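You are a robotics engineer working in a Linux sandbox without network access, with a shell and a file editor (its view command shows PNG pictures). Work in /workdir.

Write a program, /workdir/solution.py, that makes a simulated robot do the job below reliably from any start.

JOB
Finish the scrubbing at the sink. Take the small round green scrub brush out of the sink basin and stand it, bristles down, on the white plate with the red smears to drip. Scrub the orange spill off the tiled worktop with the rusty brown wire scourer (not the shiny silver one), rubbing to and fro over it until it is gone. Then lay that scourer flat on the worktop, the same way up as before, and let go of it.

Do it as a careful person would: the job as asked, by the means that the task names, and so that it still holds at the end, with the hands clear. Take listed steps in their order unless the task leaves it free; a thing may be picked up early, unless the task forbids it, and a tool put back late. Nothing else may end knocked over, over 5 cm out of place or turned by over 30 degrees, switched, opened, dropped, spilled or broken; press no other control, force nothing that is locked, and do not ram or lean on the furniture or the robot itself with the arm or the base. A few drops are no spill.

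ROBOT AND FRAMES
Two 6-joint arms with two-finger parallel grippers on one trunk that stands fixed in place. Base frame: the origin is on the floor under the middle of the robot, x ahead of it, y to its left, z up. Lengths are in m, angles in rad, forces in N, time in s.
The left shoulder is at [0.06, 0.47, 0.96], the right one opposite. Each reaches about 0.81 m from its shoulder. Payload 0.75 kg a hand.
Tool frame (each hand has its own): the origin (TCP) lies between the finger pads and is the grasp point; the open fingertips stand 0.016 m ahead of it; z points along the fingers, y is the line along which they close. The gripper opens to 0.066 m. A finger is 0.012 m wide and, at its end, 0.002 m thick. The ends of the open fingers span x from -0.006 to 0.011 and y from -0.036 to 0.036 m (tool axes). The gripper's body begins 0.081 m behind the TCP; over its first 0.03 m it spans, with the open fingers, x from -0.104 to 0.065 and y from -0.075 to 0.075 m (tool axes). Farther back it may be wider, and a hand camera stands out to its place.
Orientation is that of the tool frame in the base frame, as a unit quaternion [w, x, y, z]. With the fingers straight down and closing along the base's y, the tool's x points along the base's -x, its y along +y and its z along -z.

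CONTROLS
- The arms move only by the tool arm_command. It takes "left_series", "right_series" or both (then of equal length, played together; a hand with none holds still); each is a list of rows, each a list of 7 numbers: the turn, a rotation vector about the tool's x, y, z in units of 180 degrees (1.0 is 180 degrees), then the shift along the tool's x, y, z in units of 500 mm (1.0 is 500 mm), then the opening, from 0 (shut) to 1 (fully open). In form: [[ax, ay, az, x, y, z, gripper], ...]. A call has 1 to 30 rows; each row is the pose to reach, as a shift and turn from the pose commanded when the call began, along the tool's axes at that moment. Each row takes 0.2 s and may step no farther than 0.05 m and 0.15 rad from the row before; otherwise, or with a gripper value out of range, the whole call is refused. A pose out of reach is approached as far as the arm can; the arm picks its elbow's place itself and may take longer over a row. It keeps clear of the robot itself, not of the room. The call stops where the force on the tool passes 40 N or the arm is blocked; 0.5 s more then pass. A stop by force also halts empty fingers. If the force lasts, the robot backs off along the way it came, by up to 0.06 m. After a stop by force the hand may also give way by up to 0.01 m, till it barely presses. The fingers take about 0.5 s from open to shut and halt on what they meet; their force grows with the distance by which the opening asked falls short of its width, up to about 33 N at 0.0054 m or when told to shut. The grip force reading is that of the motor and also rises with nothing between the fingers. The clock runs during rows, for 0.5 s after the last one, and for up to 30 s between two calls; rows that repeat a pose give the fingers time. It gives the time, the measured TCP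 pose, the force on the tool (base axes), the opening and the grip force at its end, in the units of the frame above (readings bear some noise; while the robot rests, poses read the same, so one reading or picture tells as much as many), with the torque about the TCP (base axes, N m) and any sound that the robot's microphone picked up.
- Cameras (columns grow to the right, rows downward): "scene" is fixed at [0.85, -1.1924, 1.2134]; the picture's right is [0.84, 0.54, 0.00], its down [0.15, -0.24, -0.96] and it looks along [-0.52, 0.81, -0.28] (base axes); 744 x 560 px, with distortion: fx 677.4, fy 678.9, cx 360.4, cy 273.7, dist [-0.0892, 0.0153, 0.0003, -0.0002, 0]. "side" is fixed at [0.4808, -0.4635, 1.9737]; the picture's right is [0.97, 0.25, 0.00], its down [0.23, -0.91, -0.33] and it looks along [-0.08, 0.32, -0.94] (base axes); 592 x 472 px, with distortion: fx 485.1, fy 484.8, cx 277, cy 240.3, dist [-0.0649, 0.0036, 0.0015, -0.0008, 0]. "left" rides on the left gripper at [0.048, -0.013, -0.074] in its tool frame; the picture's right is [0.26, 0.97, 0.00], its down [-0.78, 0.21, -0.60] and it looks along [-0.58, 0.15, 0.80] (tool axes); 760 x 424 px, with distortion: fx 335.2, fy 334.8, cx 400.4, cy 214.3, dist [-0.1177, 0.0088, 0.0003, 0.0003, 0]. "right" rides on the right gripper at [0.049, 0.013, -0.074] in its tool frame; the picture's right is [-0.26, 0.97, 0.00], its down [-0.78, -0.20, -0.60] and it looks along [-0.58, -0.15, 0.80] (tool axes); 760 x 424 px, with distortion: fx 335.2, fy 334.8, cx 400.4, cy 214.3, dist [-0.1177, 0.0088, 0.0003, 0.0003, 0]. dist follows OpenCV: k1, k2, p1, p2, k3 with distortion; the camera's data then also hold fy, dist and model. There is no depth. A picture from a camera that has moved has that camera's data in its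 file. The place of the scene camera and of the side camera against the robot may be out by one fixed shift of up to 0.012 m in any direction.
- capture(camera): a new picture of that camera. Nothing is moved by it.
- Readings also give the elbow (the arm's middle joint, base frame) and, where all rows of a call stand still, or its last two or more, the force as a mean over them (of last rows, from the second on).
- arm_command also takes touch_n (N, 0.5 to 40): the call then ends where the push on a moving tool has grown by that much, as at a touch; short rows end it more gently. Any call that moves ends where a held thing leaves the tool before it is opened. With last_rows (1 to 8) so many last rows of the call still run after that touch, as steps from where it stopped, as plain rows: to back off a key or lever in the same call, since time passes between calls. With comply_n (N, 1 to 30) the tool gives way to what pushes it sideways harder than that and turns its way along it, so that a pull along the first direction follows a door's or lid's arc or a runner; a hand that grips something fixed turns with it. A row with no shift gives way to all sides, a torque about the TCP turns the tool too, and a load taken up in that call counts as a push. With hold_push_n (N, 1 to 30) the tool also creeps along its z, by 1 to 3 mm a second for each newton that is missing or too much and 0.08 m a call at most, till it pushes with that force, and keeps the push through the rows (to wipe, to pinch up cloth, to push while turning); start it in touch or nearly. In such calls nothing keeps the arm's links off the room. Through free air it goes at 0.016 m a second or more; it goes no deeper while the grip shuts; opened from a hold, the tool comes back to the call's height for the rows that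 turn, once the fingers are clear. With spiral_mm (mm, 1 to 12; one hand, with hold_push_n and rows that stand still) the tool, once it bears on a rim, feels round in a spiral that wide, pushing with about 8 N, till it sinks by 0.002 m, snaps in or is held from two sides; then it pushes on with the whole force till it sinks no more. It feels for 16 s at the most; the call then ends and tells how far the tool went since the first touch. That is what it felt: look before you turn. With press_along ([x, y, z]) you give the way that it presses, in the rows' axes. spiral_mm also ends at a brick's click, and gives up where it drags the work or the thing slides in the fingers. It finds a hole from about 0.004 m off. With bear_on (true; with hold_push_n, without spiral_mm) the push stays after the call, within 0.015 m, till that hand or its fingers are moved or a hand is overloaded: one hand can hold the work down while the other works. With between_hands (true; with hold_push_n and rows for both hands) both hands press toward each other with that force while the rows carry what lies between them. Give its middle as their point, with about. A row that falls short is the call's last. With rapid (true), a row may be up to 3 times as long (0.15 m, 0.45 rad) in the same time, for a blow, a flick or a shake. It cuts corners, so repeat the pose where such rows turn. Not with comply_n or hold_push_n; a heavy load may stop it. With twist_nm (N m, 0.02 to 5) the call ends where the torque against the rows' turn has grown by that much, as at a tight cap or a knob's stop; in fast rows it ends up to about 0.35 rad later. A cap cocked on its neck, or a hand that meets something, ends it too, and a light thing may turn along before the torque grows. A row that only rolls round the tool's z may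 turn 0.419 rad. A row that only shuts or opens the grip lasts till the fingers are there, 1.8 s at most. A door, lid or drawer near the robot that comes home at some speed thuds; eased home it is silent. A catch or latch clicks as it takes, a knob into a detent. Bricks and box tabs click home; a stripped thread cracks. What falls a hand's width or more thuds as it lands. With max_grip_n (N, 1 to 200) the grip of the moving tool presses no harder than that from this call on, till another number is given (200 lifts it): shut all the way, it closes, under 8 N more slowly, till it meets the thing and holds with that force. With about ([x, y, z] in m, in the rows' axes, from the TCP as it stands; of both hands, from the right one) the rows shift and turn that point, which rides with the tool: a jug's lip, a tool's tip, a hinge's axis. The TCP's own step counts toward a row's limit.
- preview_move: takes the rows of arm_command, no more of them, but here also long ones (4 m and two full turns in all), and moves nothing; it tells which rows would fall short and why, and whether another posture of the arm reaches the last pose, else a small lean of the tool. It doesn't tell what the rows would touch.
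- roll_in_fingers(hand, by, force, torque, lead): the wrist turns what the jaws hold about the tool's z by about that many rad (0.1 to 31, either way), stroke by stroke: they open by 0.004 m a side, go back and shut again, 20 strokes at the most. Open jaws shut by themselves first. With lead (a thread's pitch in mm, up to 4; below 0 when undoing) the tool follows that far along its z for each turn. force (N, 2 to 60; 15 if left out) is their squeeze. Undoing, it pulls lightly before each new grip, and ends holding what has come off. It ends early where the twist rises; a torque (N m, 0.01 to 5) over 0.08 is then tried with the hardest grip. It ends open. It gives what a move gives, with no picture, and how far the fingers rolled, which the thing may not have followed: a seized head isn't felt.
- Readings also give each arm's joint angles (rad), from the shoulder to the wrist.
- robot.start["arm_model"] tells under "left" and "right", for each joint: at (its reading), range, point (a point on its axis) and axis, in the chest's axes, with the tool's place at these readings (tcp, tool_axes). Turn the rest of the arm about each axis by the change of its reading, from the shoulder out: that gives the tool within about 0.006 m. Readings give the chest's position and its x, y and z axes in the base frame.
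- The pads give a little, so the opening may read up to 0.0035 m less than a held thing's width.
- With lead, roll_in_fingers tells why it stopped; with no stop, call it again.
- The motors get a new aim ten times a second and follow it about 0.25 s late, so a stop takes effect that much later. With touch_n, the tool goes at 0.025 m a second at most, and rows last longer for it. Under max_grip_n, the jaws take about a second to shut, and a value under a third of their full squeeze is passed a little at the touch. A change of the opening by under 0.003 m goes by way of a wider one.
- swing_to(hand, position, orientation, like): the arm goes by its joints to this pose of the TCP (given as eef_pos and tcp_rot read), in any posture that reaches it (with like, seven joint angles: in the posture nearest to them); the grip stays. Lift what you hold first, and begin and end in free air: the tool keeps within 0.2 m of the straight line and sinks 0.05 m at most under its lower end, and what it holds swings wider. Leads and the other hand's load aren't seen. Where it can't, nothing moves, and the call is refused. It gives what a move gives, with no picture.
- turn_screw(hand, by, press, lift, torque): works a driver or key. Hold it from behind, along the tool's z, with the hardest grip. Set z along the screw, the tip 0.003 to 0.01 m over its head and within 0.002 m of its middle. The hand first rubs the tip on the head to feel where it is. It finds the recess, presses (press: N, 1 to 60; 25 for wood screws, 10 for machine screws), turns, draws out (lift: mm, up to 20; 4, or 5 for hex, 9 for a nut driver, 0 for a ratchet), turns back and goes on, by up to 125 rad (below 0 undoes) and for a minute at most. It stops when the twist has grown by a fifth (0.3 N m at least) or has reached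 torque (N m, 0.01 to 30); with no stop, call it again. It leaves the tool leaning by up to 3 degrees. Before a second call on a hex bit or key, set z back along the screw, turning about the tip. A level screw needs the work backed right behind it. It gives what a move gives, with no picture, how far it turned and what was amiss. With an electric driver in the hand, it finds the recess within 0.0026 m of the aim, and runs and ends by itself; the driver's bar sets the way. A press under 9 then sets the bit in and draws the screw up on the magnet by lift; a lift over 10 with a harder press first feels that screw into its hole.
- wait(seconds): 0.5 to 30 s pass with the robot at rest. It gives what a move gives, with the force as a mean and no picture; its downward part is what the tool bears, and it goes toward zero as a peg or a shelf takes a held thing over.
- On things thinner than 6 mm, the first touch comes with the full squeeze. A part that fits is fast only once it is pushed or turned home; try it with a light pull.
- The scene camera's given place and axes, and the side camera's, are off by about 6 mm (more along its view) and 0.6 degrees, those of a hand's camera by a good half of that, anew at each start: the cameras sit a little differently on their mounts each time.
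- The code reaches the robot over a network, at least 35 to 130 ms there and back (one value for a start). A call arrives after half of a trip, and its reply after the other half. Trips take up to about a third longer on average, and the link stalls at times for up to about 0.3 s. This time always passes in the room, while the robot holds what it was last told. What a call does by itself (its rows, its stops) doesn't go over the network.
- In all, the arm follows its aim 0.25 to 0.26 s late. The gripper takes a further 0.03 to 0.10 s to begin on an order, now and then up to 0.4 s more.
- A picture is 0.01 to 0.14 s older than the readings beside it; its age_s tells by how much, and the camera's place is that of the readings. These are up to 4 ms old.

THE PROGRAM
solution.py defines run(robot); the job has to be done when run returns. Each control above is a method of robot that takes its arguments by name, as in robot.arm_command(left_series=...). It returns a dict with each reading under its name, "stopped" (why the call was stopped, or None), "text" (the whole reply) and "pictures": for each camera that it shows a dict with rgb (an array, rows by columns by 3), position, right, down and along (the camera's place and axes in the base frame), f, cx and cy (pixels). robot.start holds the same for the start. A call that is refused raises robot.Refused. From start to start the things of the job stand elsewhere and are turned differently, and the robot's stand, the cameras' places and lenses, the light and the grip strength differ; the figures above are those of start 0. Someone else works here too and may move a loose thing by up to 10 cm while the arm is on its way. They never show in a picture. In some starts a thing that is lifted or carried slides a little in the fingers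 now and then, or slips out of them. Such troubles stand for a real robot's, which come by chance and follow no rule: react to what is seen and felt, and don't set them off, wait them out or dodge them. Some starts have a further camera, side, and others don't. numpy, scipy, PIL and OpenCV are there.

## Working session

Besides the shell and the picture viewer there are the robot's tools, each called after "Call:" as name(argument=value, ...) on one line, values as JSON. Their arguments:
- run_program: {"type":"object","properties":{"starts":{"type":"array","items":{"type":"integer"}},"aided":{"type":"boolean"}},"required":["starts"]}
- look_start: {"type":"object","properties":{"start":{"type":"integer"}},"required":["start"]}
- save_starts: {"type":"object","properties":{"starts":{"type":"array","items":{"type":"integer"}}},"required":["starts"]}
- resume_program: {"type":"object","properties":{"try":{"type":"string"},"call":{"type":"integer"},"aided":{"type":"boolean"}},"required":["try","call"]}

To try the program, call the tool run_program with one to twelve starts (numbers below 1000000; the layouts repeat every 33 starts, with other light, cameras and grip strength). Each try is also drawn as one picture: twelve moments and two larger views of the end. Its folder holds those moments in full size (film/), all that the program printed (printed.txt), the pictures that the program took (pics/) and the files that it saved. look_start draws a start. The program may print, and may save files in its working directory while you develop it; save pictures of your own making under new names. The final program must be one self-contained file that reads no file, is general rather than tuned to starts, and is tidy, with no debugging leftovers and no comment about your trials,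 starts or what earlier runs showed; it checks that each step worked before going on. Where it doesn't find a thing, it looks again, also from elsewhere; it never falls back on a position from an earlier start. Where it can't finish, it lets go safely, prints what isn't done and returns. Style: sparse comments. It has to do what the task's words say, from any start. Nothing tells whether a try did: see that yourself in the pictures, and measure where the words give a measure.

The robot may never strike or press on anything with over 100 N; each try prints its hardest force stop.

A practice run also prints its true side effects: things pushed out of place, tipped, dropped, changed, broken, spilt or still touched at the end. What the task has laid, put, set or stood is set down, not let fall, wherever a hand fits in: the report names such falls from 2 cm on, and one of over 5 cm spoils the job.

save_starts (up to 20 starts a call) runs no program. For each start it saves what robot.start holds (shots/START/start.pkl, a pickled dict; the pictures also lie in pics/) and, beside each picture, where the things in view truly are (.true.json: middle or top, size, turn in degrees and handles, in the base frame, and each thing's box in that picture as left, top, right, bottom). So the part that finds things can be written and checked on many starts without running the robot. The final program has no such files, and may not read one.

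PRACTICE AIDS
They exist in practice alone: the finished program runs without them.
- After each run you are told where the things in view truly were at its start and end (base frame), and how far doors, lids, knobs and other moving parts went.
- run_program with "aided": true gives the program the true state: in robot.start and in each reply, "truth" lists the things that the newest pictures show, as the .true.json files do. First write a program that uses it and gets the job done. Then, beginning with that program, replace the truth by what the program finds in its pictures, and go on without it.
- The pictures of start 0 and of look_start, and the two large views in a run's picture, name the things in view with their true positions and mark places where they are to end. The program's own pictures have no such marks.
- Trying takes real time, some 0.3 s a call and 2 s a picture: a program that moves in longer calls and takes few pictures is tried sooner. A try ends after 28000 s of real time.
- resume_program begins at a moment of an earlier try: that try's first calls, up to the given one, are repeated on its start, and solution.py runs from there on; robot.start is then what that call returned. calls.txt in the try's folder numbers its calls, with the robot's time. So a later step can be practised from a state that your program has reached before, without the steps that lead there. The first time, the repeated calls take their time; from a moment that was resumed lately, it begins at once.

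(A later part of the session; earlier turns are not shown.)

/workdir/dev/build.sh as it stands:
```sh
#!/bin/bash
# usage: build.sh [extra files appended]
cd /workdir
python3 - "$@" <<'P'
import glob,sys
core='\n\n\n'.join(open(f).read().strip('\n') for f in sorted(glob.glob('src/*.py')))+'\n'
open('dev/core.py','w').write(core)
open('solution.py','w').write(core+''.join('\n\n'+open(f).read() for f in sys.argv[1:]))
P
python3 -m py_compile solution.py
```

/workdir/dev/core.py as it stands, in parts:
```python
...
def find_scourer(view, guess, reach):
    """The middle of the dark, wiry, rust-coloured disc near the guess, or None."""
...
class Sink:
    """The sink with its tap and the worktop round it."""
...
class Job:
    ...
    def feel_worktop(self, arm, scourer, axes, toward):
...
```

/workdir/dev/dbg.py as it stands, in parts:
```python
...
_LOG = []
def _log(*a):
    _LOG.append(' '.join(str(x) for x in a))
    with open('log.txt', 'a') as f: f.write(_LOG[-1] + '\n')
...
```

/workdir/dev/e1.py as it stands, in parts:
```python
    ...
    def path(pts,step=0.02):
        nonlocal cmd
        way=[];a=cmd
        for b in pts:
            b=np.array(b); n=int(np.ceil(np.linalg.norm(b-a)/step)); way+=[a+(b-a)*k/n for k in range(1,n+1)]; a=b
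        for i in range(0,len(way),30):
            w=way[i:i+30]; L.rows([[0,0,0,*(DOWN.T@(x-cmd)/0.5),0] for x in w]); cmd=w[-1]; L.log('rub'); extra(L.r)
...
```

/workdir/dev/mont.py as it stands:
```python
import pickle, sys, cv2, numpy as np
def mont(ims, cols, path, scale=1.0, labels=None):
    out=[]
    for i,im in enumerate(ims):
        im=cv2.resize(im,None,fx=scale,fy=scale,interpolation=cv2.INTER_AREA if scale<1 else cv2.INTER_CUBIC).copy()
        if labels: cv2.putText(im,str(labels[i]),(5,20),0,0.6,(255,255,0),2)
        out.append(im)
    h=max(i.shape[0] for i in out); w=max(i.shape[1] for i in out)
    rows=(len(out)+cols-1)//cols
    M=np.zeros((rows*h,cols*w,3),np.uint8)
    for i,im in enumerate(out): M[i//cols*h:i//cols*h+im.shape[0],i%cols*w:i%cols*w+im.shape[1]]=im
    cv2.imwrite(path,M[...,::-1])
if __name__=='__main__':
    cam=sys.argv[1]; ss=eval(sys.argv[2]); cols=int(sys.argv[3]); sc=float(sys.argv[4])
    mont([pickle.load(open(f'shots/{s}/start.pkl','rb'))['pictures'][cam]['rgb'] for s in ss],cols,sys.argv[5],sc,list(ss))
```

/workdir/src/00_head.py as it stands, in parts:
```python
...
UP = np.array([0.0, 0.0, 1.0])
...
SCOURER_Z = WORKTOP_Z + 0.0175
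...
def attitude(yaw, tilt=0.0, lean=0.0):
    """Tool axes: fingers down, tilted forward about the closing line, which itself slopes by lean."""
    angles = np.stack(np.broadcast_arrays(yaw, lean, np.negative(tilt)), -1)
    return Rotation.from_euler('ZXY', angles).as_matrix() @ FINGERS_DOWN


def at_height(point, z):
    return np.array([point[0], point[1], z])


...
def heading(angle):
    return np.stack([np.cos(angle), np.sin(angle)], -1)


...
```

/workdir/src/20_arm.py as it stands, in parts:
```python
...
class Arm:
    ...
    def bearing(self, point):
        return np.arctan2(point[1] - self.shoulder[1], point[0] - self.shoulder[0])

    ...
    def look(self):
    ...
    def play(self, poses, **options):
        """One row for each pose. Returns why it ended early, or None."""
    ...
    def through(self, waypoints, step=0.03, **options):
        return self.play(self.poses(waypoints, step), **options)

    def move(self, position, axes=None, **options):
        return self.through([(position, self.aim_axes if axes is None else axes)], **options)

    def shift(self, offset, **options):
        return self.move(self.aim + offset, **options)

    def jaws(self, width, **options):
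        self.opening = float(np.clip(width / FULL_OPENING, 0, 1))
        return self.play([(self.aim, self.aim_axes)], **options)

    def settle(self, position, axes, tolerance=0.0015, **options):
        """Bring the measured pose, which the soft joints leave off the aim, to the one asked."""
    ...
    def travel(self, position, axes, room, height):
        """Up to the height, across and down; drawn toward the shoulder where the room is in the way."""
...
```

View /workdir/dev/m1.jpg

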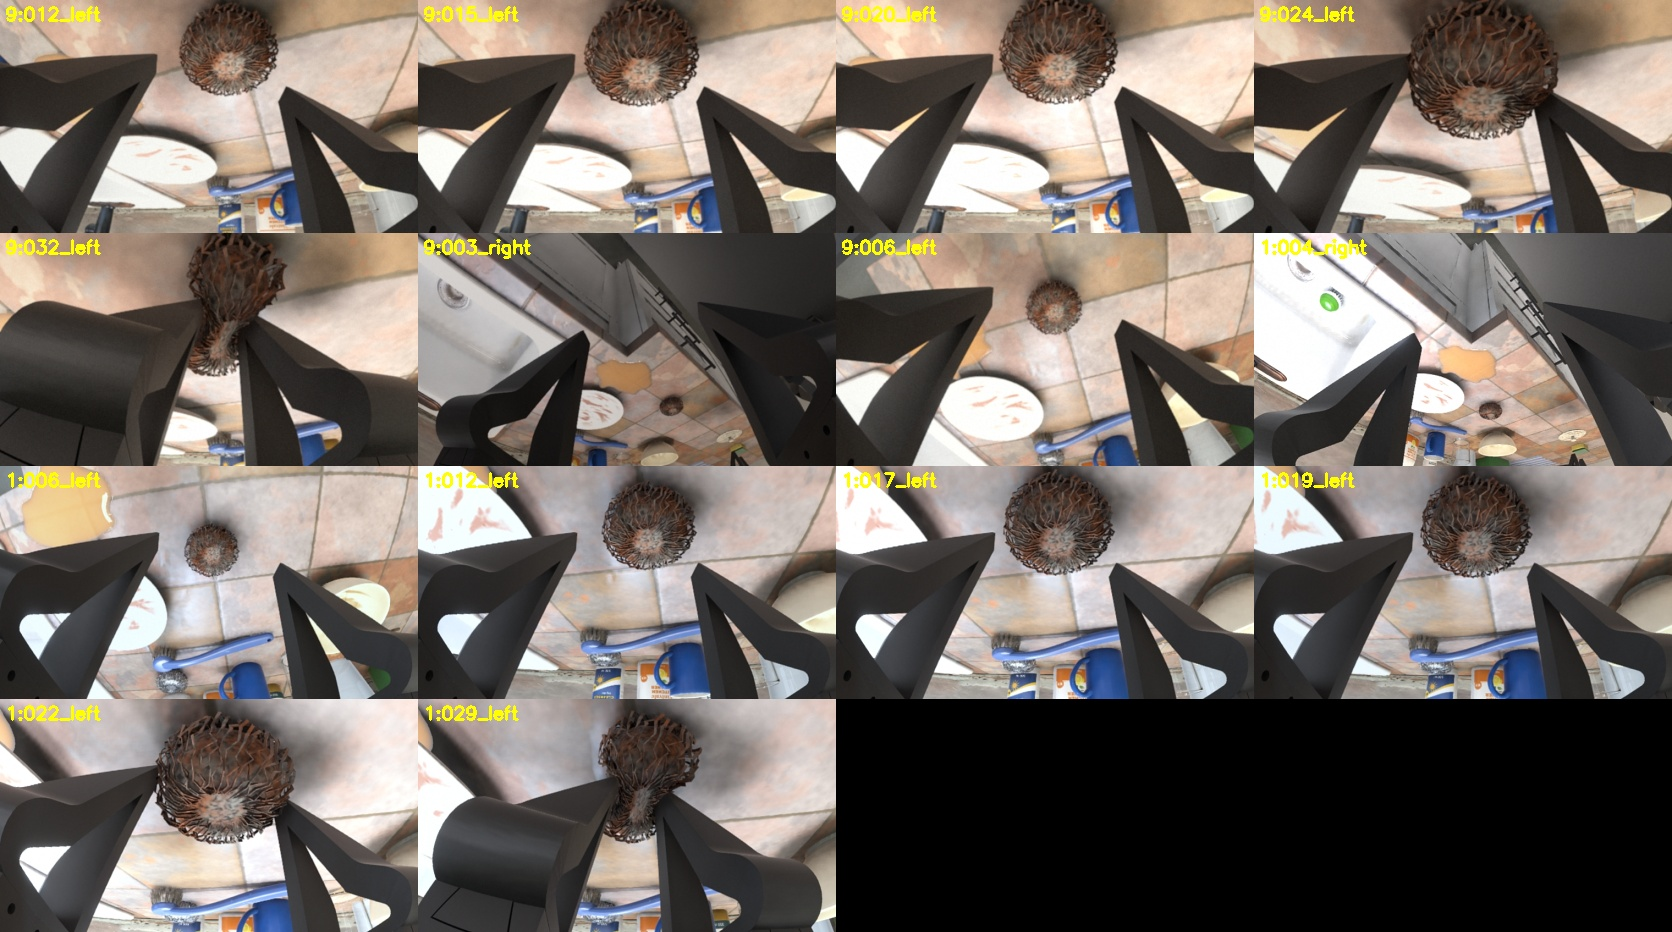

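```bash
cd /workdir && cat > dev/e4.py <<'P'
def _run(robot):
    job=Job(robot); P=np.array([0.55,0.12]); job.plate=P; job.sink=Sink(P+[-0.16,-0.145]); S=P+[-0.165,-0.005]
    arm,w=job.left,job.right
    sc=np.array([0.38,0.296,SCOURER_Z]); b=w.bearing(sc)
    axes=attitude(b-0.15,0); tip=axes@[0.004,0,0.016]
    arm.travel(sc-tip+UP*0.04,axes,job.room,1.0)
    w.travel(at_height(sc[:2]-0.125*heading(b),0.965),attitude(b+0.05,0.85),job.room,1.02)
    for zs in ([0.934],[0.927],[0.9235],[0.925,0.933,0.924,0.93]):
        _log('-----',zs)
        for back in (0.035,0.028):
            sc=find_scourer(arm.look(),sc,0.15); arm.settle(sc-tip+UP*back,axes)
        for z in zs: arm.settle(at_height(sc-tip,z),axes,0.001)
        w.look(); arm.jaws(0); w.look()
        arm.shift(UP*0.045,step=0.015); arm.jaws(0); w.look()
        arm.move(at_height(arm.aim,0.934),step=0.01); arm.jaws(0.066); arm.shift(UP*0.05)
P
dev/build.sh dev/dbg.py dev/e4.py
```

```text
(no output)
```

Call:
run_program(starts=[9], aided=true)

```text
start 9: the program ran to its end; ended at 73 s after 84 calls; force stops 0; side effects: none; picture: runs/011_start9/film.png
truly, at the start (base frame, m): palm scrub brush middle [0.501, -0.174, 0.723], turned 27.0 degrees; side plate middle [0.55, 0.12, 0.913], turned -90.0 degrees; worn rusty scourer middle [0.382, 0.295, 0.92], turned 27.0 degrees; cereal bowl middle [0.6, 0.5, 0.937], turned -90.0 degrees; dish brush middle [0.685, 0.275, 0.923], turned -86.0 degrees; top drawer middle [0.552, 0.32, 0.767], slid to 0.0 (shut 0.0, open 0.64); mug middle [0.785, 0.33, 0.95], turned -120.0 degrees; tumbler middle [0.76, 0.46, 0.949], turned -90.0 degrees; steel scourer middle [0.78, 0.17, 0.92], turned -90.0 degrees
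truly, at the end (base frame, m): palm scrub brush middle [0.501, -0.174, 0.723], turned 27.0 degrees; side plate middle [0.553, 0.116, 0.913], turned -91.0 degrees; worn rusty scourer middle [0.506, 0.299, 0.921]; tiled worktop top [0.62, 0.77, 0.903], turned -90.0 degrees; dish brush middle [0.685, 0.275, 0.923], turned -86.0 degrees; top drawer middle [0.552, 0.32, 0.767], slid to 0.0 (shut 0.0, open 0.64); cereal bowl middle [0.6, 0.5, 0.937], turned -90.0 degrees; steel scourer middle [0.78, 0.17, 0.92], turned -90.0 degrees; mug middle [0.785, 0.33, 0.95], turned -120.0 degrees; tumbler middle [0.76, 0.46, 0.949], turned -90.0 degrees; spray bottle middle [0.895, 0.28, 1.038], turned -110.0 degrees; cream cleanser middle [0.89, 0.15, 1.006], turned -80.0 degrees
truly, parts that move: top drawer slides from 0 (shut) to 640 (open) mm: 0 at the start, 0 to 0 on the way, 0 at the end; second drawer slides from 0 (shut) to 640 (open) mm: 0 at the start, 0 to 0 on the way, 0 at the end; cream cleanser flip lid turns from 0 (shut) to 150 (open) degrees: -0 at the start, -0 to -0 on the way, -0 at the end
real 203 s; failures: []
```

```bash
cd /workdir && cat > dev/crop.py <<'P'
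import sys,glob
from common import *
x0,y0,x1,y1=map(int,sys.argv[3].split(','))
fs=[f for n in sys.argv[4:] for f in sorted(glob.glob(f'/workdir/runs/{n}*.png')) if '/000_' not in f]
mont([np.ascontiguousarray((255*(cv2.imread(f)[y0:y1,x0:x1,::-1]/255)**0.7).astype(np.uint8)) for f in fs],int(sys.argv[1]),'/workdir/dev/m1.jpg',float(sys.argv[2]),[os.path.basename(f)[:3] for f in fs])
P
grep -B1 -- "pic right\|-----" runs/011_start9/log.txt | grep -v "^--$" | sed "s/('palm scrub'[^)]*)//" | cut -c1-170; python3 dev/crop.py 3 1.2 150,0,600,300 '011_start9/pics/*right'
```

```text
#2 r n18 t7.0 [0.3322, 0.1797, 0.9752] <y70 t49 l-0> lag [0.4, -1.0, 10.2] F [0.6, 2.2, 4.6] w 0.0659 0.1  
----- [0.934]
#9 l n1 t11.7 [0.3789, 0.2965, 0.9334] <y59 t-0 l-0> lag [3.5, -3.2, 8.9] F [1.8, -1.9, 8.8] w 0.0659 0.1  
#10 pic right  ('worn rusty', [0.383, 0.295, 0.919], None)
#11 l n1 t13.9 [0.3771, 0.2943, 0.9355] <y58 t-0 l-1> lag [1.7, -5.4, 11.0] F [-4.9, -0.7, 14.0] w 0.0073 11.6  
#12 pic right  ('worn rusty', [0.385, 0.3, 0.917], None)
#14 l n1 t16.3 [0.3725, 0.2993, 0.9603] <y58 t-0 l3> lag [-0.1, 0.0, -0.2] F [5.9, -3.5, 3.5] w 0.0 26.1  
#15 pic right  ('worn rusty', [0.411, 0.291, 0.921], None)
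#18 l n2 t19.7 [0.3729, 0.3006, 0.9713] <y58 t-0 l4> lag [0.3, 1.3, -12.7] F [1.4, -1.5, -9.1] w 0.0659 0.1  
----- [0.927]
#27 l n1 t26.4 [0.4386, 0.2788, 0.9278] <y59 t-0 l-0> lag [0.8, -1.2, 8.5] F [0.9, -1.0, 9.4] w 0.0659 0.1  
#28 pic right  ('worn rusty', [0.441, 0.279, 0.919], None)
#29 l n1 t28.3 [0.4382, 0.2789, 0.927] <y59 t-0 l-0> lag [0.4, -1.1, 7.7] F [-7.0, 2.7, 6.7] w 0.0205 26.4  
#30 pic right  ('worn rusty', [0.441, 0.28, 0.918], None)
#32 l n1 t30.8 [0.4359, 0.2803, 0.9553] <y59 t-1 l2> lag [-1.9, 0.3, -9.0] F [1.0, -0.2, -6.3] w 0.0027 14.2  
#33 pic right  ('worn rusty', [0.445, 0.282, 0.925], None)
#36 l n2 t34.7 [0.436, 0.2814, 0.9761] <y59 t-1 l2> lag [-1.4, 2.1, -12.8] F [0.3, -1.0, -8.1] w 0.0659 0.0  
----- [0.9235]
#47 l n1 t43.4 [0.4749, 0.2382, 0.9243] <y59 t-0 l-0> lag [2.3, -1.0, 12.3] F [-8.0, 3.4, 5.6] w 0.0659 0.6  
#48 pic right  ('worn rusty', [0.477, 0.237, 0.918], None)
#49 l n1 t45.4 [0.4734, 0.2369, 0.9231] <y58 t-0 l0> lag [0.8, -2.3, 11.1] F [-13.8, 5.8, 5.7] w 0.0184 30.2  
#50 pic right  ('worn rusty', [0.478, 0.238, 0.919], None)
#52 l n1 t47.9 [0.4727, 0.2403, 0.9489] <y58 t-0 l2> lag [0.1, 1.1, -8.1] F [1.7, -0.8, -4.0] w 0.0062 24.1  
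#53 pic right  ('worn rusty', [0.476, 0.243, 0.924], None)
#56 l n2 t51.2 [0.4731, 0.2391, 0.9715] <y58 t-0 l3> lag [0.5, -0.1, -12.5] F [0.0, -0.4, -7.2] w 0.0659 0.1  
----- [0.925, 0.933, 0.924, 0.93]
#75 l n1 t65.4 [0.4764, 0.271, 0.9304] <y58 t-0 l0> lag [-2.0, -0.8, -11.8] F [10.2, -4.4, -2.9] w 0.0659 0.1  
#76 pic right  ('worn rusty', [0.508, 0.293, 0.921], None)
#77 l n1 t66.7 [0.4766, 0.2709, 0.9312] <y58 t-0 l0> lag [-1.8, -0.9, -11.0] F [10.0, -4.3, 0.1] w 0.0 24.7  
#78 pic right  ('worn rusty', [0.507, 0.299, 0.921], None)
#80 l n1 t68.7 [0.4776, 0.2711, 0.9731] <y58 t-0 l0> lag [-0.8, -0.7, -14.1] F [1.2, -0.2, -7.9] w 0.0 25.5  
#81 pic right  ('worn rusty', [0.506, 0.299, 0.921], None)
```

View /workdir/dev/m1.jpg

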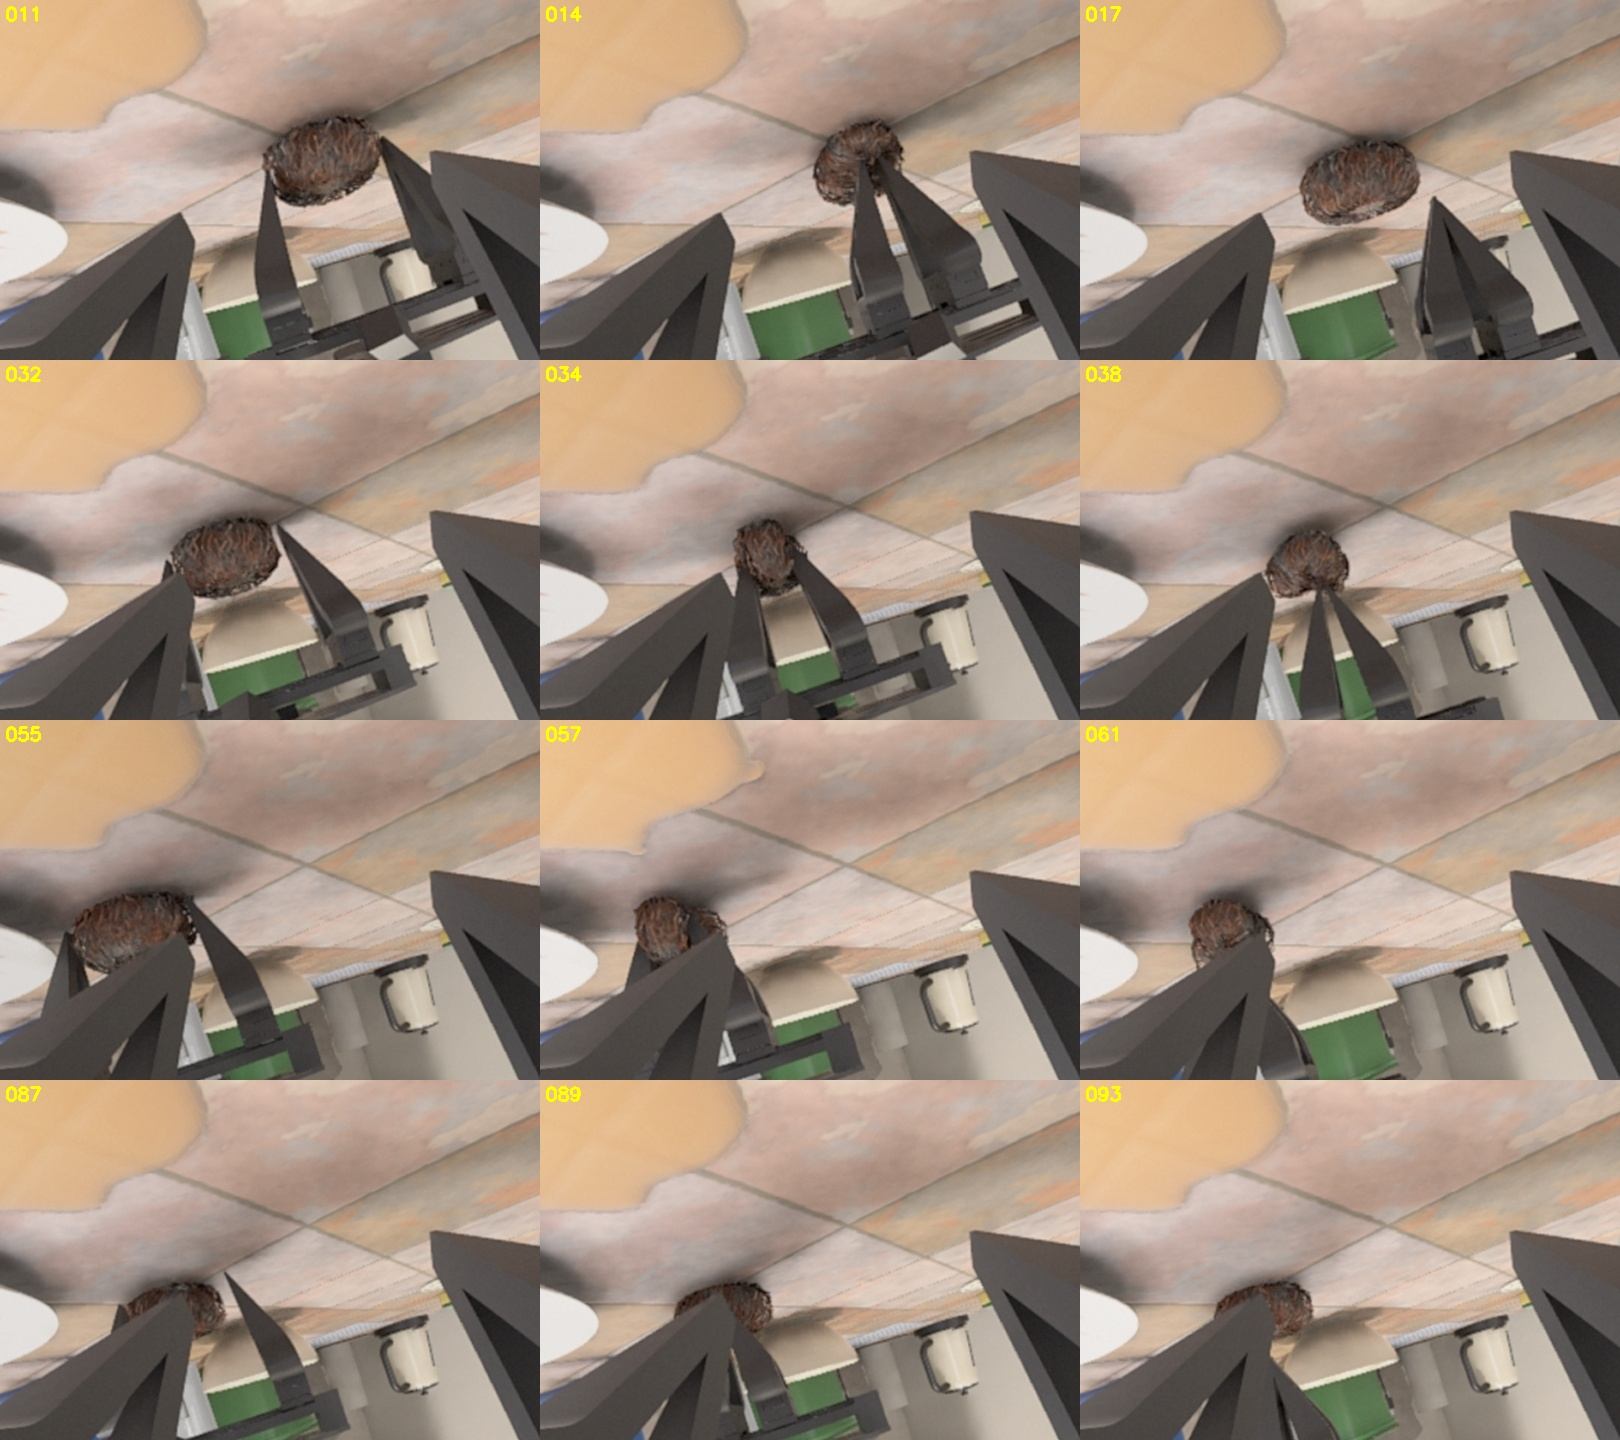

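```bash
cd /workdir && sed -n '/0.925, 0.933/,/#76/p' runs/011_start9/log.txt | sed "s/('palm scrub'[^)]*)//" | cut -c1-130; grep -A1 "pic left" runs/011_start9/log.txt | sed "s/('palm scrub'[^)]*)//" | grep -v "^--" | paste - - | cut -c1-140
cat > dev/e4.py <<'P'
def _run(robot):
    job=Job(robot); P=np.array([0.55,0.12]); job.plate=P; job.sink=Sink(P+[-0.16,-0.145]); S=P+[-0.165,-0.005]
    arm,w=job.left,job.right
    sc=np.array([0.38,0.296,SCOURER_Z]); b=w.bearing(sc)
    axes=attitude(b-0.15,0); tip=axes@[0.003,0,0.016]
    arm.travel(sc-tip+UP*0.04,axes,job.room,1.0)
    w.travel(at_height(sc[:2]-0.125*heading(b),0.965),attitude(b+0.05,0.85),job.room,1.02)
    for z,wd in ((0.926,0.052),(0.926,0.044),(0.926,0.036)):
        _log('-----',z,wd)
        for back in (0.035,0.028):
            sc=find_scourer(arm.look(),sc,0.15); arm.settle(sc-tip+UP*back,axes)
        arm.settle(at_height(sc-tip,z),axes,0.001); low=arm.aim
        arm.jaws(wd); w.look()
        arm.shift(UP*0.045,step=0.015); arm.play([(arm.aim,arm.aim_axes)]*8); w.look()
        arm.move(low+UP*0.002,step=0.01); u=axes[:,1]
        arm.through([(low+UP*0.004+u*k,arm.aim_axes) for k in (0.03,-0.03,0.03,-0.03,0)],step=0.02); w.look()
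        arm.jaws(0.066); arm.shift(UP*0.06)
    arm.look()
P
dev/build.sh dev/dbg.py dev/e4.py
```

```text
----- [0.925, 0.933, 0.924, 0.93]
#57 pic left  ('worn rusty', [0.477, 0.24, 0.95], None)
   == find_scourer [0.4687, 0.2542, 0.9205]
#58 l n2 t52.3 [0.4719, 0.2567, 0.9731] <y59 t-0 l-0> lag [1.7, -1.0, -10.9] F [18.7, -10.3, 1.1] w 0.0659 0.1  
#59 l n1 t53.1 [0.4711, 0.2573, 0.9714] <y59 t-0 l-0> lag [2.0, -1.3, -11.0] F [19.2, -10.4, 2.5] w 0.0659 0.1  
#60 pic left  ('worn rusty', [0.476, 0.259, 0.951], None)
   == find_scourer [0.4749, 0.2689, 0.9205]
#61 l n2 t54.1 [0.4746, 0.272, 0.9649] <y59 t-0 l0> lag [-0.4, -1.6, -10.6] F [18.0, -9.1, 2.0] w 0.0659 0.1  
#62 l n1 t54.9 [0.475, 0.2727, 0.965] <y59 t-0 l0> lag [-2.4, -1.2, -10.1] F [4.2, -2.2, -3.9] w 0.0659 0.2  
#63 l n1 t55.6 [0.4756, 0.2725, 0.9659] <y59 t0 l-0> lag [-3.8, -1.1, -8.7] F [-3.7, 0.5, -5.8] w 0.0659 0.1  
#64 l n3 t56.8 [0.4807, 0.2719, 0.942] <y59 t0 l-2> lag [-0.1, -1.5, 8.3] F [1.9, -1.3, 6.3] w 0.0659 0.0  
#65 l n2 t57.8 [0.479, 0.2728, 0.9272] <y59 t0 l-1> lag [1.9, -1.1, 10.5] F [0.1, -0.9, 7.7] w 0.0659 0.1  
#66 l n1 t58.5 [0.4777, 0.2723, 0.9248] <y59 t-0 l-0> lag [2.5, -1.1, 10.3] F [2.7, -2.1, 8.9] w 0.0659 0.0  
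#67 l n1 t59.3 [0.4763, 0.2729, 0.9265] <y59 t-0 l1> lag [1.8, -0.5, 3.8] F [-12.5, 6.0, 0.6] w 0.0659 0.0  
#68 l n1 t60.0 [0.4754, 0.273, 0.9278] <y59 t0 l1> lag [0.2, 0.1, -1.4] F [-7.1, 3.0, -1.8] w 0.0659 0.1  
#69 l n1 t60.8 [0.4755, 0.2727, 0.9279] <y59 t-0 l1> lag [-1.3, 0.5, -6.5] F [3.6, -1.4, -0.4] w 0.0659 0.0  
#70 l n1 t61.5 [0.4784, 0.2704, 0.9256] <y59 t-0 l-0> lag [0.1, -1.5, -4.9] F [14.4, -7.7, 3.6] w 0.0659 0.0  
#71 l n1 t62.3 [0.4784, 0.2723, 0.9243] <y59 t-0 l-0> lag [1.5, -1.5, -4.6] F [11.4, -4.9, 0.0] w 0.0659 0.1  
#72 l n1 t63.2 [0.4767, 0.2739, 0.9242] <y59 t0 l0> lag [1.2, 0.1, -4.4] F [10.3, -2.9, 0.2] w 0.0659 0.0  
#73 l n1 t63.9 [0.4754, 0.2731, 0.9242] <y59 t0 l1> lag [-0.5, 0.8, -10.2] F [4.2, -1.1, -5.7] w 0.0659 0.1  
#74 l n1 t64.7 [0.4761, 0.2721, 0.928] <y59 t0 l1> lag [-1.4, 0.6, -12.2] F [-0.6, 0.2, -7.7] w 0.0659 0.1  
#75 l n1 t65.4 [0.4764, 0.271, 0.9304] <y58 t-0 l0> lag [-2.0, -0.8, -11.8] F [10.2, -4.4, -2.9] w 0.0659 0.1  
#76 pic right  ('worn rusty', [0.508, 0.293, 0.921], None)
#3 pic left  ('worn rusty', [0.382, 0.295, 0.92], 27.0)	   == find_scourer [0.375, 0.2912, 0.9205]
#5 pic left  ('worn rusty', [0.382, 0.295, 0.92], 27.0)	   == find_scourer [0.3759, 0.2931, 0.9205]
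#19 pic left  ('worn rusty', [0.441, 0.279, 0.921], None)	   == find_scourer [0.4376, 0.2767, 0.9205]
#22 pic left  ('worn rusty', [0.441, 0.279, 0.921], None)	   == find_scourer [0.4363, 0.2756, 0.9205]
#37 pic left  ('worn rusty', [0.478, 0.236, 0.921], None)	   == find_scourer [0.4752, 0.2299, 0.9205]
#41 pic left  ('worn rusty', [0.478, 0.237, 0.921], None)	   == find_scourer [0.473, 0.2347, 0.9205]
#57 pic left  ('worn rusty', [0.477, 0.24, 0.95], None)	   == find_scourer [0.4687, 0.2542, 0.9205]
#60 pic left  ('worn rusty', [0.476, 0.259, 0.951], None)	   == find_scourer [0.4749, 0.2689, 0.9205]
```

Call:
run_program(starts=[9], aided=true)

```text
start 9: the program ran to its end; ended at 59 s after 62 calls; force stops 0; side effects: old scourer tipped; picture: runs/012_start9/film.png
truly, at the start (base frame, m): palm scrub brush middle [0.501, -0.174, 0.723], turned 27.0 degrees; side plate middle [0.55, 0.12, 0.913], turned -90.0 degrees; worn rusty scourer middle [0.382, 0.295, 0.92], turned 27.0 degrees; cereal bowl middle [0.6, 0.5, 0.937], turned -90.0 degrees; dish brush middle [0.685, 0.275, 0.923], turned -86.0 degrees; top drawer middle [0.552, 0.32, 0.767], slid to 0.0 (shut 0.0, open 0.64); mug middle [0.785, 0.33, 0.95], turned -120.0 degrees; tumbler middle [0.76, 0.46, 0.949], turned -90.0 degrees; steel scourer middle [0.78, 0.17, 0.92], turned -90.0 degrees
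truly, at the end (base frame, m): palm scrub brush middle [0.501, -0.174, 0.723], turned 27.0 degrees; side plate middle [0.55, 0.12, 0.913], turned -90.0 degrees; worn rusty scourer middle [0.411, 0.351, 0.931]; tiled worktop top [0.62, 0.77, 0.903], turned -90.0 degrees; top drawer middle [0.552, 0.32, 0.767], slid to 0.0 (shut 0.0, open 0.64); cereal bowl middle [0.6, 0.5, 0.937], turned -90.0 degrees; dish brush middle [0.685, 0.275, 0.923], turned -86.0 degrees; tumbler middle [0.76, 0.46, 0.949], turned -90.0 degrees; mug middle [0.785, 0.33, 0.95], turned -120.0 degrees; rubber sink stopper middle [0.37, 0.75, 0.917], turned -90.0 degrees; steel scourer middle [0.78, 0.17, 0.92], turned -90.0 degrees
truly, parts that move: top drawer slides from 0 (shut) to 640 (open) mm: 0 at the start, 0 to 0 on the way, 0 at the end; second drawer slides from 0 (shut) to 640 (open) mm: 0 at the start, 0 to 0 on the way, 0 at the end
real 150 s; failures: []
```

```bash
cd /workdir && cat runs/012_start9/log.txt | sed "s/('palm scrub'[^)]*)//; s/<y[^>]*> //" | cut -c1-140; python3 dev/crop.py 3 1.2 200,0,650,250 '012_start9/pics/*right'
```

```text
#1 l n11 t2.8 [0.3827, 0.2988, 0.9852] lag [1.1, 0.2, 8.7] F [1.4, 0.0, 6.9] w 0.0659 0.1  
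#2 r n18 t7.1 [0.3313, 0.1801, 0.9753] lag [-0.5, -0.6, 10.3] F [0.7, 3.0, 5.0] w 0.0659 0.1  
----- 0.926 0.052
#3 pic left  ('worn rusty', [0.382, 0.295, 0.92], 27.0)
   == find_scourer [0.3752, 0.2915, 0.9205]
#4 l n2 t8.2 [0.3773, 0.2938, 0.9696] lag [1.7, 0.0, 6.8] F [-1.2, 0.2, 4.2] w 0.0659 0.0  
#5 l n1 t9.0 [0.3771, 0.2939, 0.9688] lag [2.1, -0.1, 4.1] F [1.1, 0.5, 1.9] w 0.0659 0.0  
#6 l n1 t9.7 [0.376, 0.2944, 0.9686] lag [1.4, 0.3, 1.2] F [0.2, 1.5, -0.7] w 0.0659 0.1  
#7 pic left  ('worn rusty', [0.382, 0.295, 0.92], 27.0)
   == find_scourer [0.3766, 0.2928, 0.9205]
#8 l n1 t10.6 [0.3773, 0.2942, 0.9671] lag [0.6, -0.9, 3.8] F [4.1, -2.8, 5.9] w 0.0659 0.0  
#9 l n1 t11.4 [0.3782, 0.2956, 0.9654] lag [0.7, -0.6, 4.7] F [1.6, -2.0, 5.6] w 0.0659 0.0  
#10 l n3 t12.5 [0.3788, 0.2938, 0.931] lag [1.3, -2.1, 9.7] F [0.9, -0.5, 12.4] w 0.0659 0.0  
#11 l n1 t13.4 [0.3789, 0.2943, 0.9272] lag [2.1, -3.2, 10.9] F [-1.8, 0.6, 13.7] w 0.0659 0.1  
#12 l n1 t14.1 [0.38, 0.2958, 0.9279] lag [4.0, -2.7, 12.8] F [1.9, -2.8, 21.1] w 0.0659 0.1  
#13 l n1 t15.1 [0.3796, 0.2984, 0.9276] lag [3.6, -0.1, 12.5] F [0.3, 1.8, 18.3] w 0.05 8.1  
#14 pic right  ('worn rusty', [0.383, 0.298, 0.918], None)
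#15 l n3 t16.8 [0.3746, 0.2993, 0.9529] lag [-1.4, 0.8, -7.2] F [1.4, -1.5, -7.9] w 0.05 2.3  
#16 l n8 t19.5 [0.3745, 0.2988, 0.9552] lag [-1.5, 0.3, -4.9] F [5.0, -2.7, -3.4] w 0.0502 1.5  
#17 pic right  ('worn rusty', [0.378, 0.303, 0.927], None)
#18 l n5 t21.6 [0.3775, 0.2963, 0.9264] lag [1.5, -2.2, 9.3] F [-0.8, 0.2, 10.8] w 0.0527 3.1  
#19 l n13 t24.2 [0.3639, 0.3061, 0.9205] lag [-12.1, 7.6, 1.4] F [11.3, -6.4, 5.3] w 0.0556 1.3  stopped in row 10 (left hand): the held thi
#20 pic right  ('worn rusty', [0.375, 0.318, 0.923], None)
#21 l n1 t25.2 [0.3635, 0.3065, 0.9202] lag [-0.4, 0.4, -0.3] F [9.3, -6.4, 2.7] w 0.0651 0.0  
#22 l n2 t26.4 [0.3589, 0.3095, 0.9724] lag [-5.0, 3.4, -8.1] F [0.9, -0.2, -9.1] w 0.0656 0.0  
----- 0.926 0.044
#23 pic left  ('worn rusty', [0.376, 0.325, 0.921], None)
   == find_scourer [0.3699, 0.3222, 0.9205]
#24 l n2 t27.4 [0.3737, 0.3214, 0.9755] lag [-2.7, 0.1, -4.1] F [13.4, -7.1, 1.1] w 0.0656 0.1  
#25 l n1 t28.2 [0.3724, 0.3257, 0.9714] lag [-1.8, 1.0, -4.2] F [12.7, -7.4, 2.2] w 0.0656 0.1  
#26 pic left  ('worn rusty', [0.376, 0.325, 0.921], None)
   == find_scourer [0.3699, 0.32, 0.9205]
#27 l n1 t29.0 [0.3719, 0.3247, 0.967] lag [-1.3, 3.1, -1.7] F [11.2, -3.2, 2.0] w 0.0656 0.1  
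#28 l n1 t29.8 [0.3705, 0.3214, 0.967] lag [-2.3, 2.0, 0.8] F [-0.7, 1.0, 1.1] w 0.0656 0.1  
#29 l n1 t30.5 [0.3701, 0.3211, 0.967] lag [-3.6, 0.5, 3.3] F [-7.4, 1.6, -0.9] w 0.0656 0.2  
#30 l n3 t31.7 [0.3746, 0.3224, 0.931] lag [-0.5, 0.4, 8.3] F [0.4, -1.5, 10.0] w 0.0659 1.3  
#31 l n1 t32.5 [0.3719, 0.3227, 0.9261] lag [-0.0, 0.5, 8.4] F [0.4, 0.1, 10.6] w 0.0659 1.0  
#32 l n1 t33.5 [0.3715, 0.3225, 0.9253] lag [-0.4, 0.3, 7.6] F [0.8, -2.7, 11.7] w 0.0451 7.0  
#33 pic right  ('worn rusty', [0.376, 0.326, 0.918], None)
#34 l n3 t35.7 [0.3683, 0.3261, 0.9549] lag [-3.6, 3.9, -7.8] F [-1.8, 1.3, -1.5] w 0.0483 3.5  stopped in row 3 (left hand): the held thing
#35 l n8 t36.5 [0.3683, 0.3261, 0.9549] lag [0.0, 0.0, 0.0] F [-2.4, 1.1, -1.6] w 0.0413 3.3  stopped in row 2 (left hand): the held thing l
#36 pic right  ('worn rusty', [0.374, 0.334, 0.927], None)
#37 l n4 t38.4 [0.374, 0.3196, 0.9292] lag [2.1, -2.6, 9.5] F [0.1, -1.4, 12.8] w 0.0427 3.5  
#38 l n13 t39.4 [0.3692, 0.3215, 0.9288] lag [-2.7, -0.7, 7.1] F [-11.8, 5.8, -0.8] w 0.0478 2.2  stopped in row 2 (left hand): the held thi
#39 pic right  ('worn rusty', [0.381, 0.337, 0.92], None)
#40 l n1 t40.4 [0.3694, 0.3213, 0.9288] lag [0.2, -0.2, 0.0] F [-8.2, 2.6, 0.8] w 0.0659 0.0  
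#41 l n2 t41.4 [0.3687, 0.3218, 0.9747] lag [-0.5, 0.3, -14.1] F [0.8, 0.4, -8.3] w 0.0659 0.0  
----- 0.926 0.036
#42 pic left  ('worn rusty', [0.385, 0.339, 0.921], None)
   == find_scourer [0.3783, 0.3357, 0.9205]
#43 l n2 t42.4 [0.3814, 0.3351, 0.9763] lag [1.0, -2.9, -9.3] F [14.3, -7.2, 1.6] w 0.0659 0.1  
#44 l n1 t43.2 [0.3805, 0.3382, 0.9719] lag [1.7, -2.9, -8.9] F [13.8, -6.7, 1.7] w 0.0659 0.0  
#45 pic left  ('worn rusty', [0.385, 0.339, 0.921], None)
   == find_scourer [0.3788, 0.3341, 0.9205]
#46 l n1 t44.0 [0.3802, 0.3384, 0.9681] lag [1.5, -1.2, -5.3] F [11.8, -4.0, 1.9] w 0.0659 0.0  
#47 l n1 t44.9 [0.3804, 0.3376, 0.9677] lag [1.5, -0.2, -2.1] F [-2.6, 2.4, -2.0] w 0.0659 0.1  
#48 l n1 t45.6 [0.3802, 0.3376, 0.967] lag [1.4, 0.7, 0.4] F [-3.5, 2.5, 3.0] w 0.0659 0.0  
#49 l n3 t46.8 [0.3811, 0.3353, 0.9305] lag [2.1, -0.6, 4.9] F [0.4, -1.5, 10.4] w 0.0659 0.0  
#50 l n1 t47.5 [0.3815, 0.3363, 0.9261] lag [3.3, -1.0, 5.0] F [0.2, -0.8, 12.0] w 0.0659 0.1  
#51 l n1 t48.3 [0.3813, 0.3367, 0.9258] lag [4.2, -0.9, 4.8] F [0.8, 0.0, 10.1] w 0.0659 0.1  
#52 l n1 t49.8 [0.3806, 0.3367, 0.9247] lag [3.5, -0.9, 3.7] F [-6.1, 2.4, -0.8] w 0.0502 3.7  stopped in row 1 (left hand): the held thing 
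#53 pic right  ('worn rusty', [0.386, 0.341, 0.918], None)
#54 l n3 t50.7 [0.382, 0.3352, 0.9282] lag [1.4, -1.5, -41.5] F [5.1, -4.5, 6.1] w 0.0513 4.4  stopped in row 2 (left hand): the held thing 
#55 l n8 t52.9 [0.3816, 0.335, 0.9276] lag [-0.4, -0.2, -0.6] F [4.5, -3.1, 5.4] w 0.0375 9.1  
#56 pic right  ('worn rusty', [0.387, 0.341, 0.919], None)
#57 l n1 t53.7 [0.3789, 0.3362, 0.9225] lag [1.8, -1.4, -0.5] F [9.6, -6.2, 9.5] w 0.0373 9.4  
#58 l n13 t56.9 [0.3788, 0.3354, 0.9214] lag [1.7, -2.2, -3.6] F [13.7, -6.8, 4.2] w 0.037 7.8  
#59 pic right  ('worn rusty', [0.386, 0.344, 0.918], None)
#60 l n1 t57.9 [0.3773, 0.3362, 0.9211] lag [0.2, -1.4, -3.9] F [7.7, -3.9, 0.2] w 0.0659 0.4  
#61 l n2 t58.9 [0.3747, 0.3373, 0.9721] lag [-2.4, -0.3, -12.9] F [2.4, -0.6, -8.0] w 0.0659 0.1  
#62 pic left  ('worn rusty', [0.406, 0.35, 0.933], None)
```

View /workdir/dev/m1.jpg

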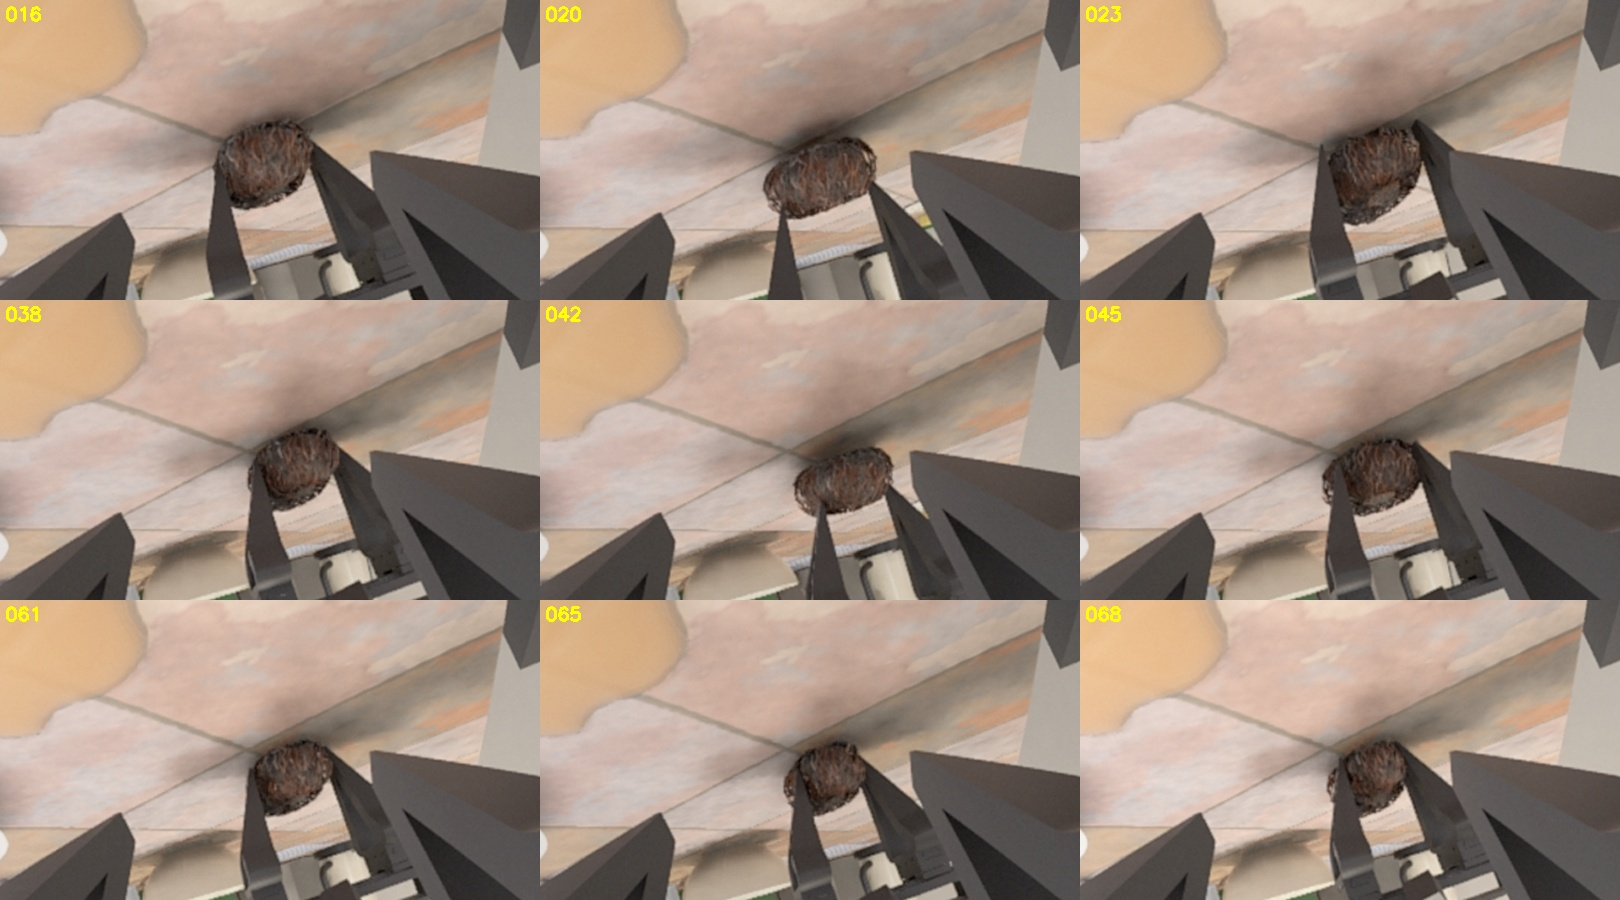

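```bash
cd /workdir && cat > dev/e4.py <<'P'
def _run(robot):
    T={t['name']:np.array(t['centre']) for t in robot.start['truth'] if 'centre' in t}
    job=Job(robot); P=T['side plate'][:2]; job.plate=P; job.sink=Sink(P+[-0.16,-0.145])
    arm,w=job.left,job.right
    sc=at_height(T['worn rusty scourer'],SCOURER_Z); b=w.bearing(sc)
    first=abs(sc[0]-0.382)<0.002
    axes=attitude(b-0.15,0); tip=axes@[0.003,0,0.016]
    rise=job.feel_worktop(arm,sc,axes,P+[-0.2,0.1]); _log('@ rise',rise)
    arm.travel(sc-tip+UP*0.04,axes,job.room,0.99)
    w.travel(at_height(sc[:2]-0.125*heading(b),0.965),attitude(b+0.05,0.85),job.room,1.02)
    def note(tag,pic=False):
        r=arm.reading
        if pic: w.look(); tr=_LOG[-1].split("'worn rusty',")[-1]
        _log('@',tag,r['left_eef_pos'],'Fz',r['left_force'][2],'w',r['left_grip_width'],r['left_finger_force'],(r['stopped'] or '')[8:17],tr if pic else '')
    for z,f in ((0.934,6),(0.934,12)) if first else ((0.934,9),(0.931,16)):
        _log('@-----',z,f)
        for back in (0.03,0.018):
            v=arm.look(); v.position-=UP*rise; sc=find_scourer(v,sc,0.15); _log('@ seen',sc.round(4)); arm.settle(sc-tip+UP*(back+rise),axes)
        arm.settle(at_height(sc-tip,z+rise),axes,0.0015); note('down',True); arm.look()
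        arm.jaws(0,max_grip_n=f); note('shut'); arm.play([(arm.aim,arm.aim_axes)]*3); note('shut',True)
        low=arm.position
        arm.move(low+UP*0.04,step=0.015); note('up'); arm.play([(arm.aim,arm.aim_axes)]*12); note('waited',True); arm.look()
        arm.move(at_height(low,0.935+rise),step=0.01); note('lowered'); c=at_height(low,0.937+rise)
        for u in (axes[:,1],axes[:,0]):
            arm.through([(c+u*k,arm.aim_axes) for k in (0.035,-0.035,0.035,-0.035,0)],step=0.02); note('rubbed',True)
        arm.settle(at_height(arm.position,0.946+rise),axes,0.003); note('raised')
        arm.jaws(0.066); note('open',True); arm.shift(UP*0.04); note('off',True)
P
dev/build.sh dev/dbg.py dev/e4.py
```

```text
(no output)
```

Call:
run_program(starts=[9,14], aided=true)

```text
start 9: the program ran to its end; ended at 69 s after 64 calls; force stops 0; side effects: none; picture: runs/013_start9/film.png
truly, at the start (base frame, m): palm scrub brush middle [0.501, -0.174, 0.723], turned 27.0 degrees; side plate middle [0.55, 0.12, 0.913], turned -90.0 degrees; worn rusty scourer middle [0.382, 0.295, 0.92], turned 27.0 degrees; cereal bowl middle [0.6, 0.5, 0.937], turned -90.0 degrees; dish brush middle [0.685, 0.275, 0.923], turned -86.0 degrees; top drawer middle [0.552, 0.32, 0.767], slid to 0.0 (shut 0.0, open 0.64); mug middle [0.785, 0.33, 0.95], turned -120.0 degrees; tumbler middle [0.76, 0.46, 0.949], turned -90.0 degrees; steel scourer middle [0.78, 0.17, 0.92], turned -90.0 degrees
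truly, at the end (base frame, m): palm scrub brush middle [0.501, -0.174, 0.723], turned 27.0 degrees; side plate middle [0.55, 0.12, 0.913], turned -90.0 degrees; worn rusty scourer middle [0.372, 0.409, 0.92]; tiled worktop top [0.62, 0.77, 0.903], turned -90.0 degrees; cereal bowl middle [0.6, 0.5, 0.937], turned -90.0 degrees; top drawer middle [0.552, 0.32, 0.767], slid to 0.0 (shut 0.0, open 0.64); dish brush middle [0.685, 0.275, 0.923], turned -86.0 degrees; tumbler middle [0.76, 0.46, 0.949], turned -90.0 degrees; rubber sink stopper middle [0.37, 0.75, 0.917], turned -90.0 degrees; mug middle [0.785, 0.33, 0.95], turned -120.0 degrees; steel scourer middle [0.78, 0.17, 0.92], turned -90.0 degrees
truly, parts that move: top drawer slides from 0 (shut) to 640 (open) mm: 0 at the start, 0 to 0 on the way, 0 at the end; second drawer slides from 0 (shut) to 640 (open) mm: 0 at the start, 0 to 0 on the way, 0 at the end
real 175 s; failures: []

start 14: the program ran to its end; ended at 61 s after 60 calls; force stops 0; side effects: none; picture: runs/013_start14/film.png
truly, at the start (base frame, m): palm scrub brush middle [0.694, -0.185, 0.723], turned -113.0 degrees; side plate middle [0.55, 0.12, 0.913], turned -90.0 degrees; worn rusty scourer middle [0.391, 0.235, 0.92], turned 12.0 degrees; tiled worktop top [0.62, 0.77, 0.903], turned -90.0 degrees; dish brush middle [0.685, 0.275, 0.923], turned -86.0 degrees; top drawer middle [0.552, 0.32, 0.767], slid to 0.0 (shut 0.0, open 0.64)
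truly, at the end (base frame, m): palm scrub brush middle [0.694, -0.185, 0.723], turned -113.0 degrees; side plate middle [0.55, 0.12, 0.913], turned -90.0 degrees; worn rusty scourer middle [0.279, 0.311, 0.92]; tiled worktop top [0.62, 0.77, 0.903], turned -90.0 degrees; top drawer middle [0.552, 0.32, 0.767], slid to 0.0 (shut 0.0, open 0.64); cereal bowl middle [0.6, 0.5, 0.937], turned -90.0 degrees; dish brush middle [0.685, 0.275, 0.923], turned -86.0 degrees; second drawer middle [0.552, 0.32, 0.614], slid to 0.0 (shut 0.0, open 0.64)
truly, parts that move: top drawer slides from 0 (shut) to 640 (open) mm: 0 at the start, 0 to 0 on the way, 0 at the end; second drawer slides from 0 (shut) to 640 (open) mm: 0 at the start, 0 to 0 on the way, 0 at the end
real 171 s; failures: []
```

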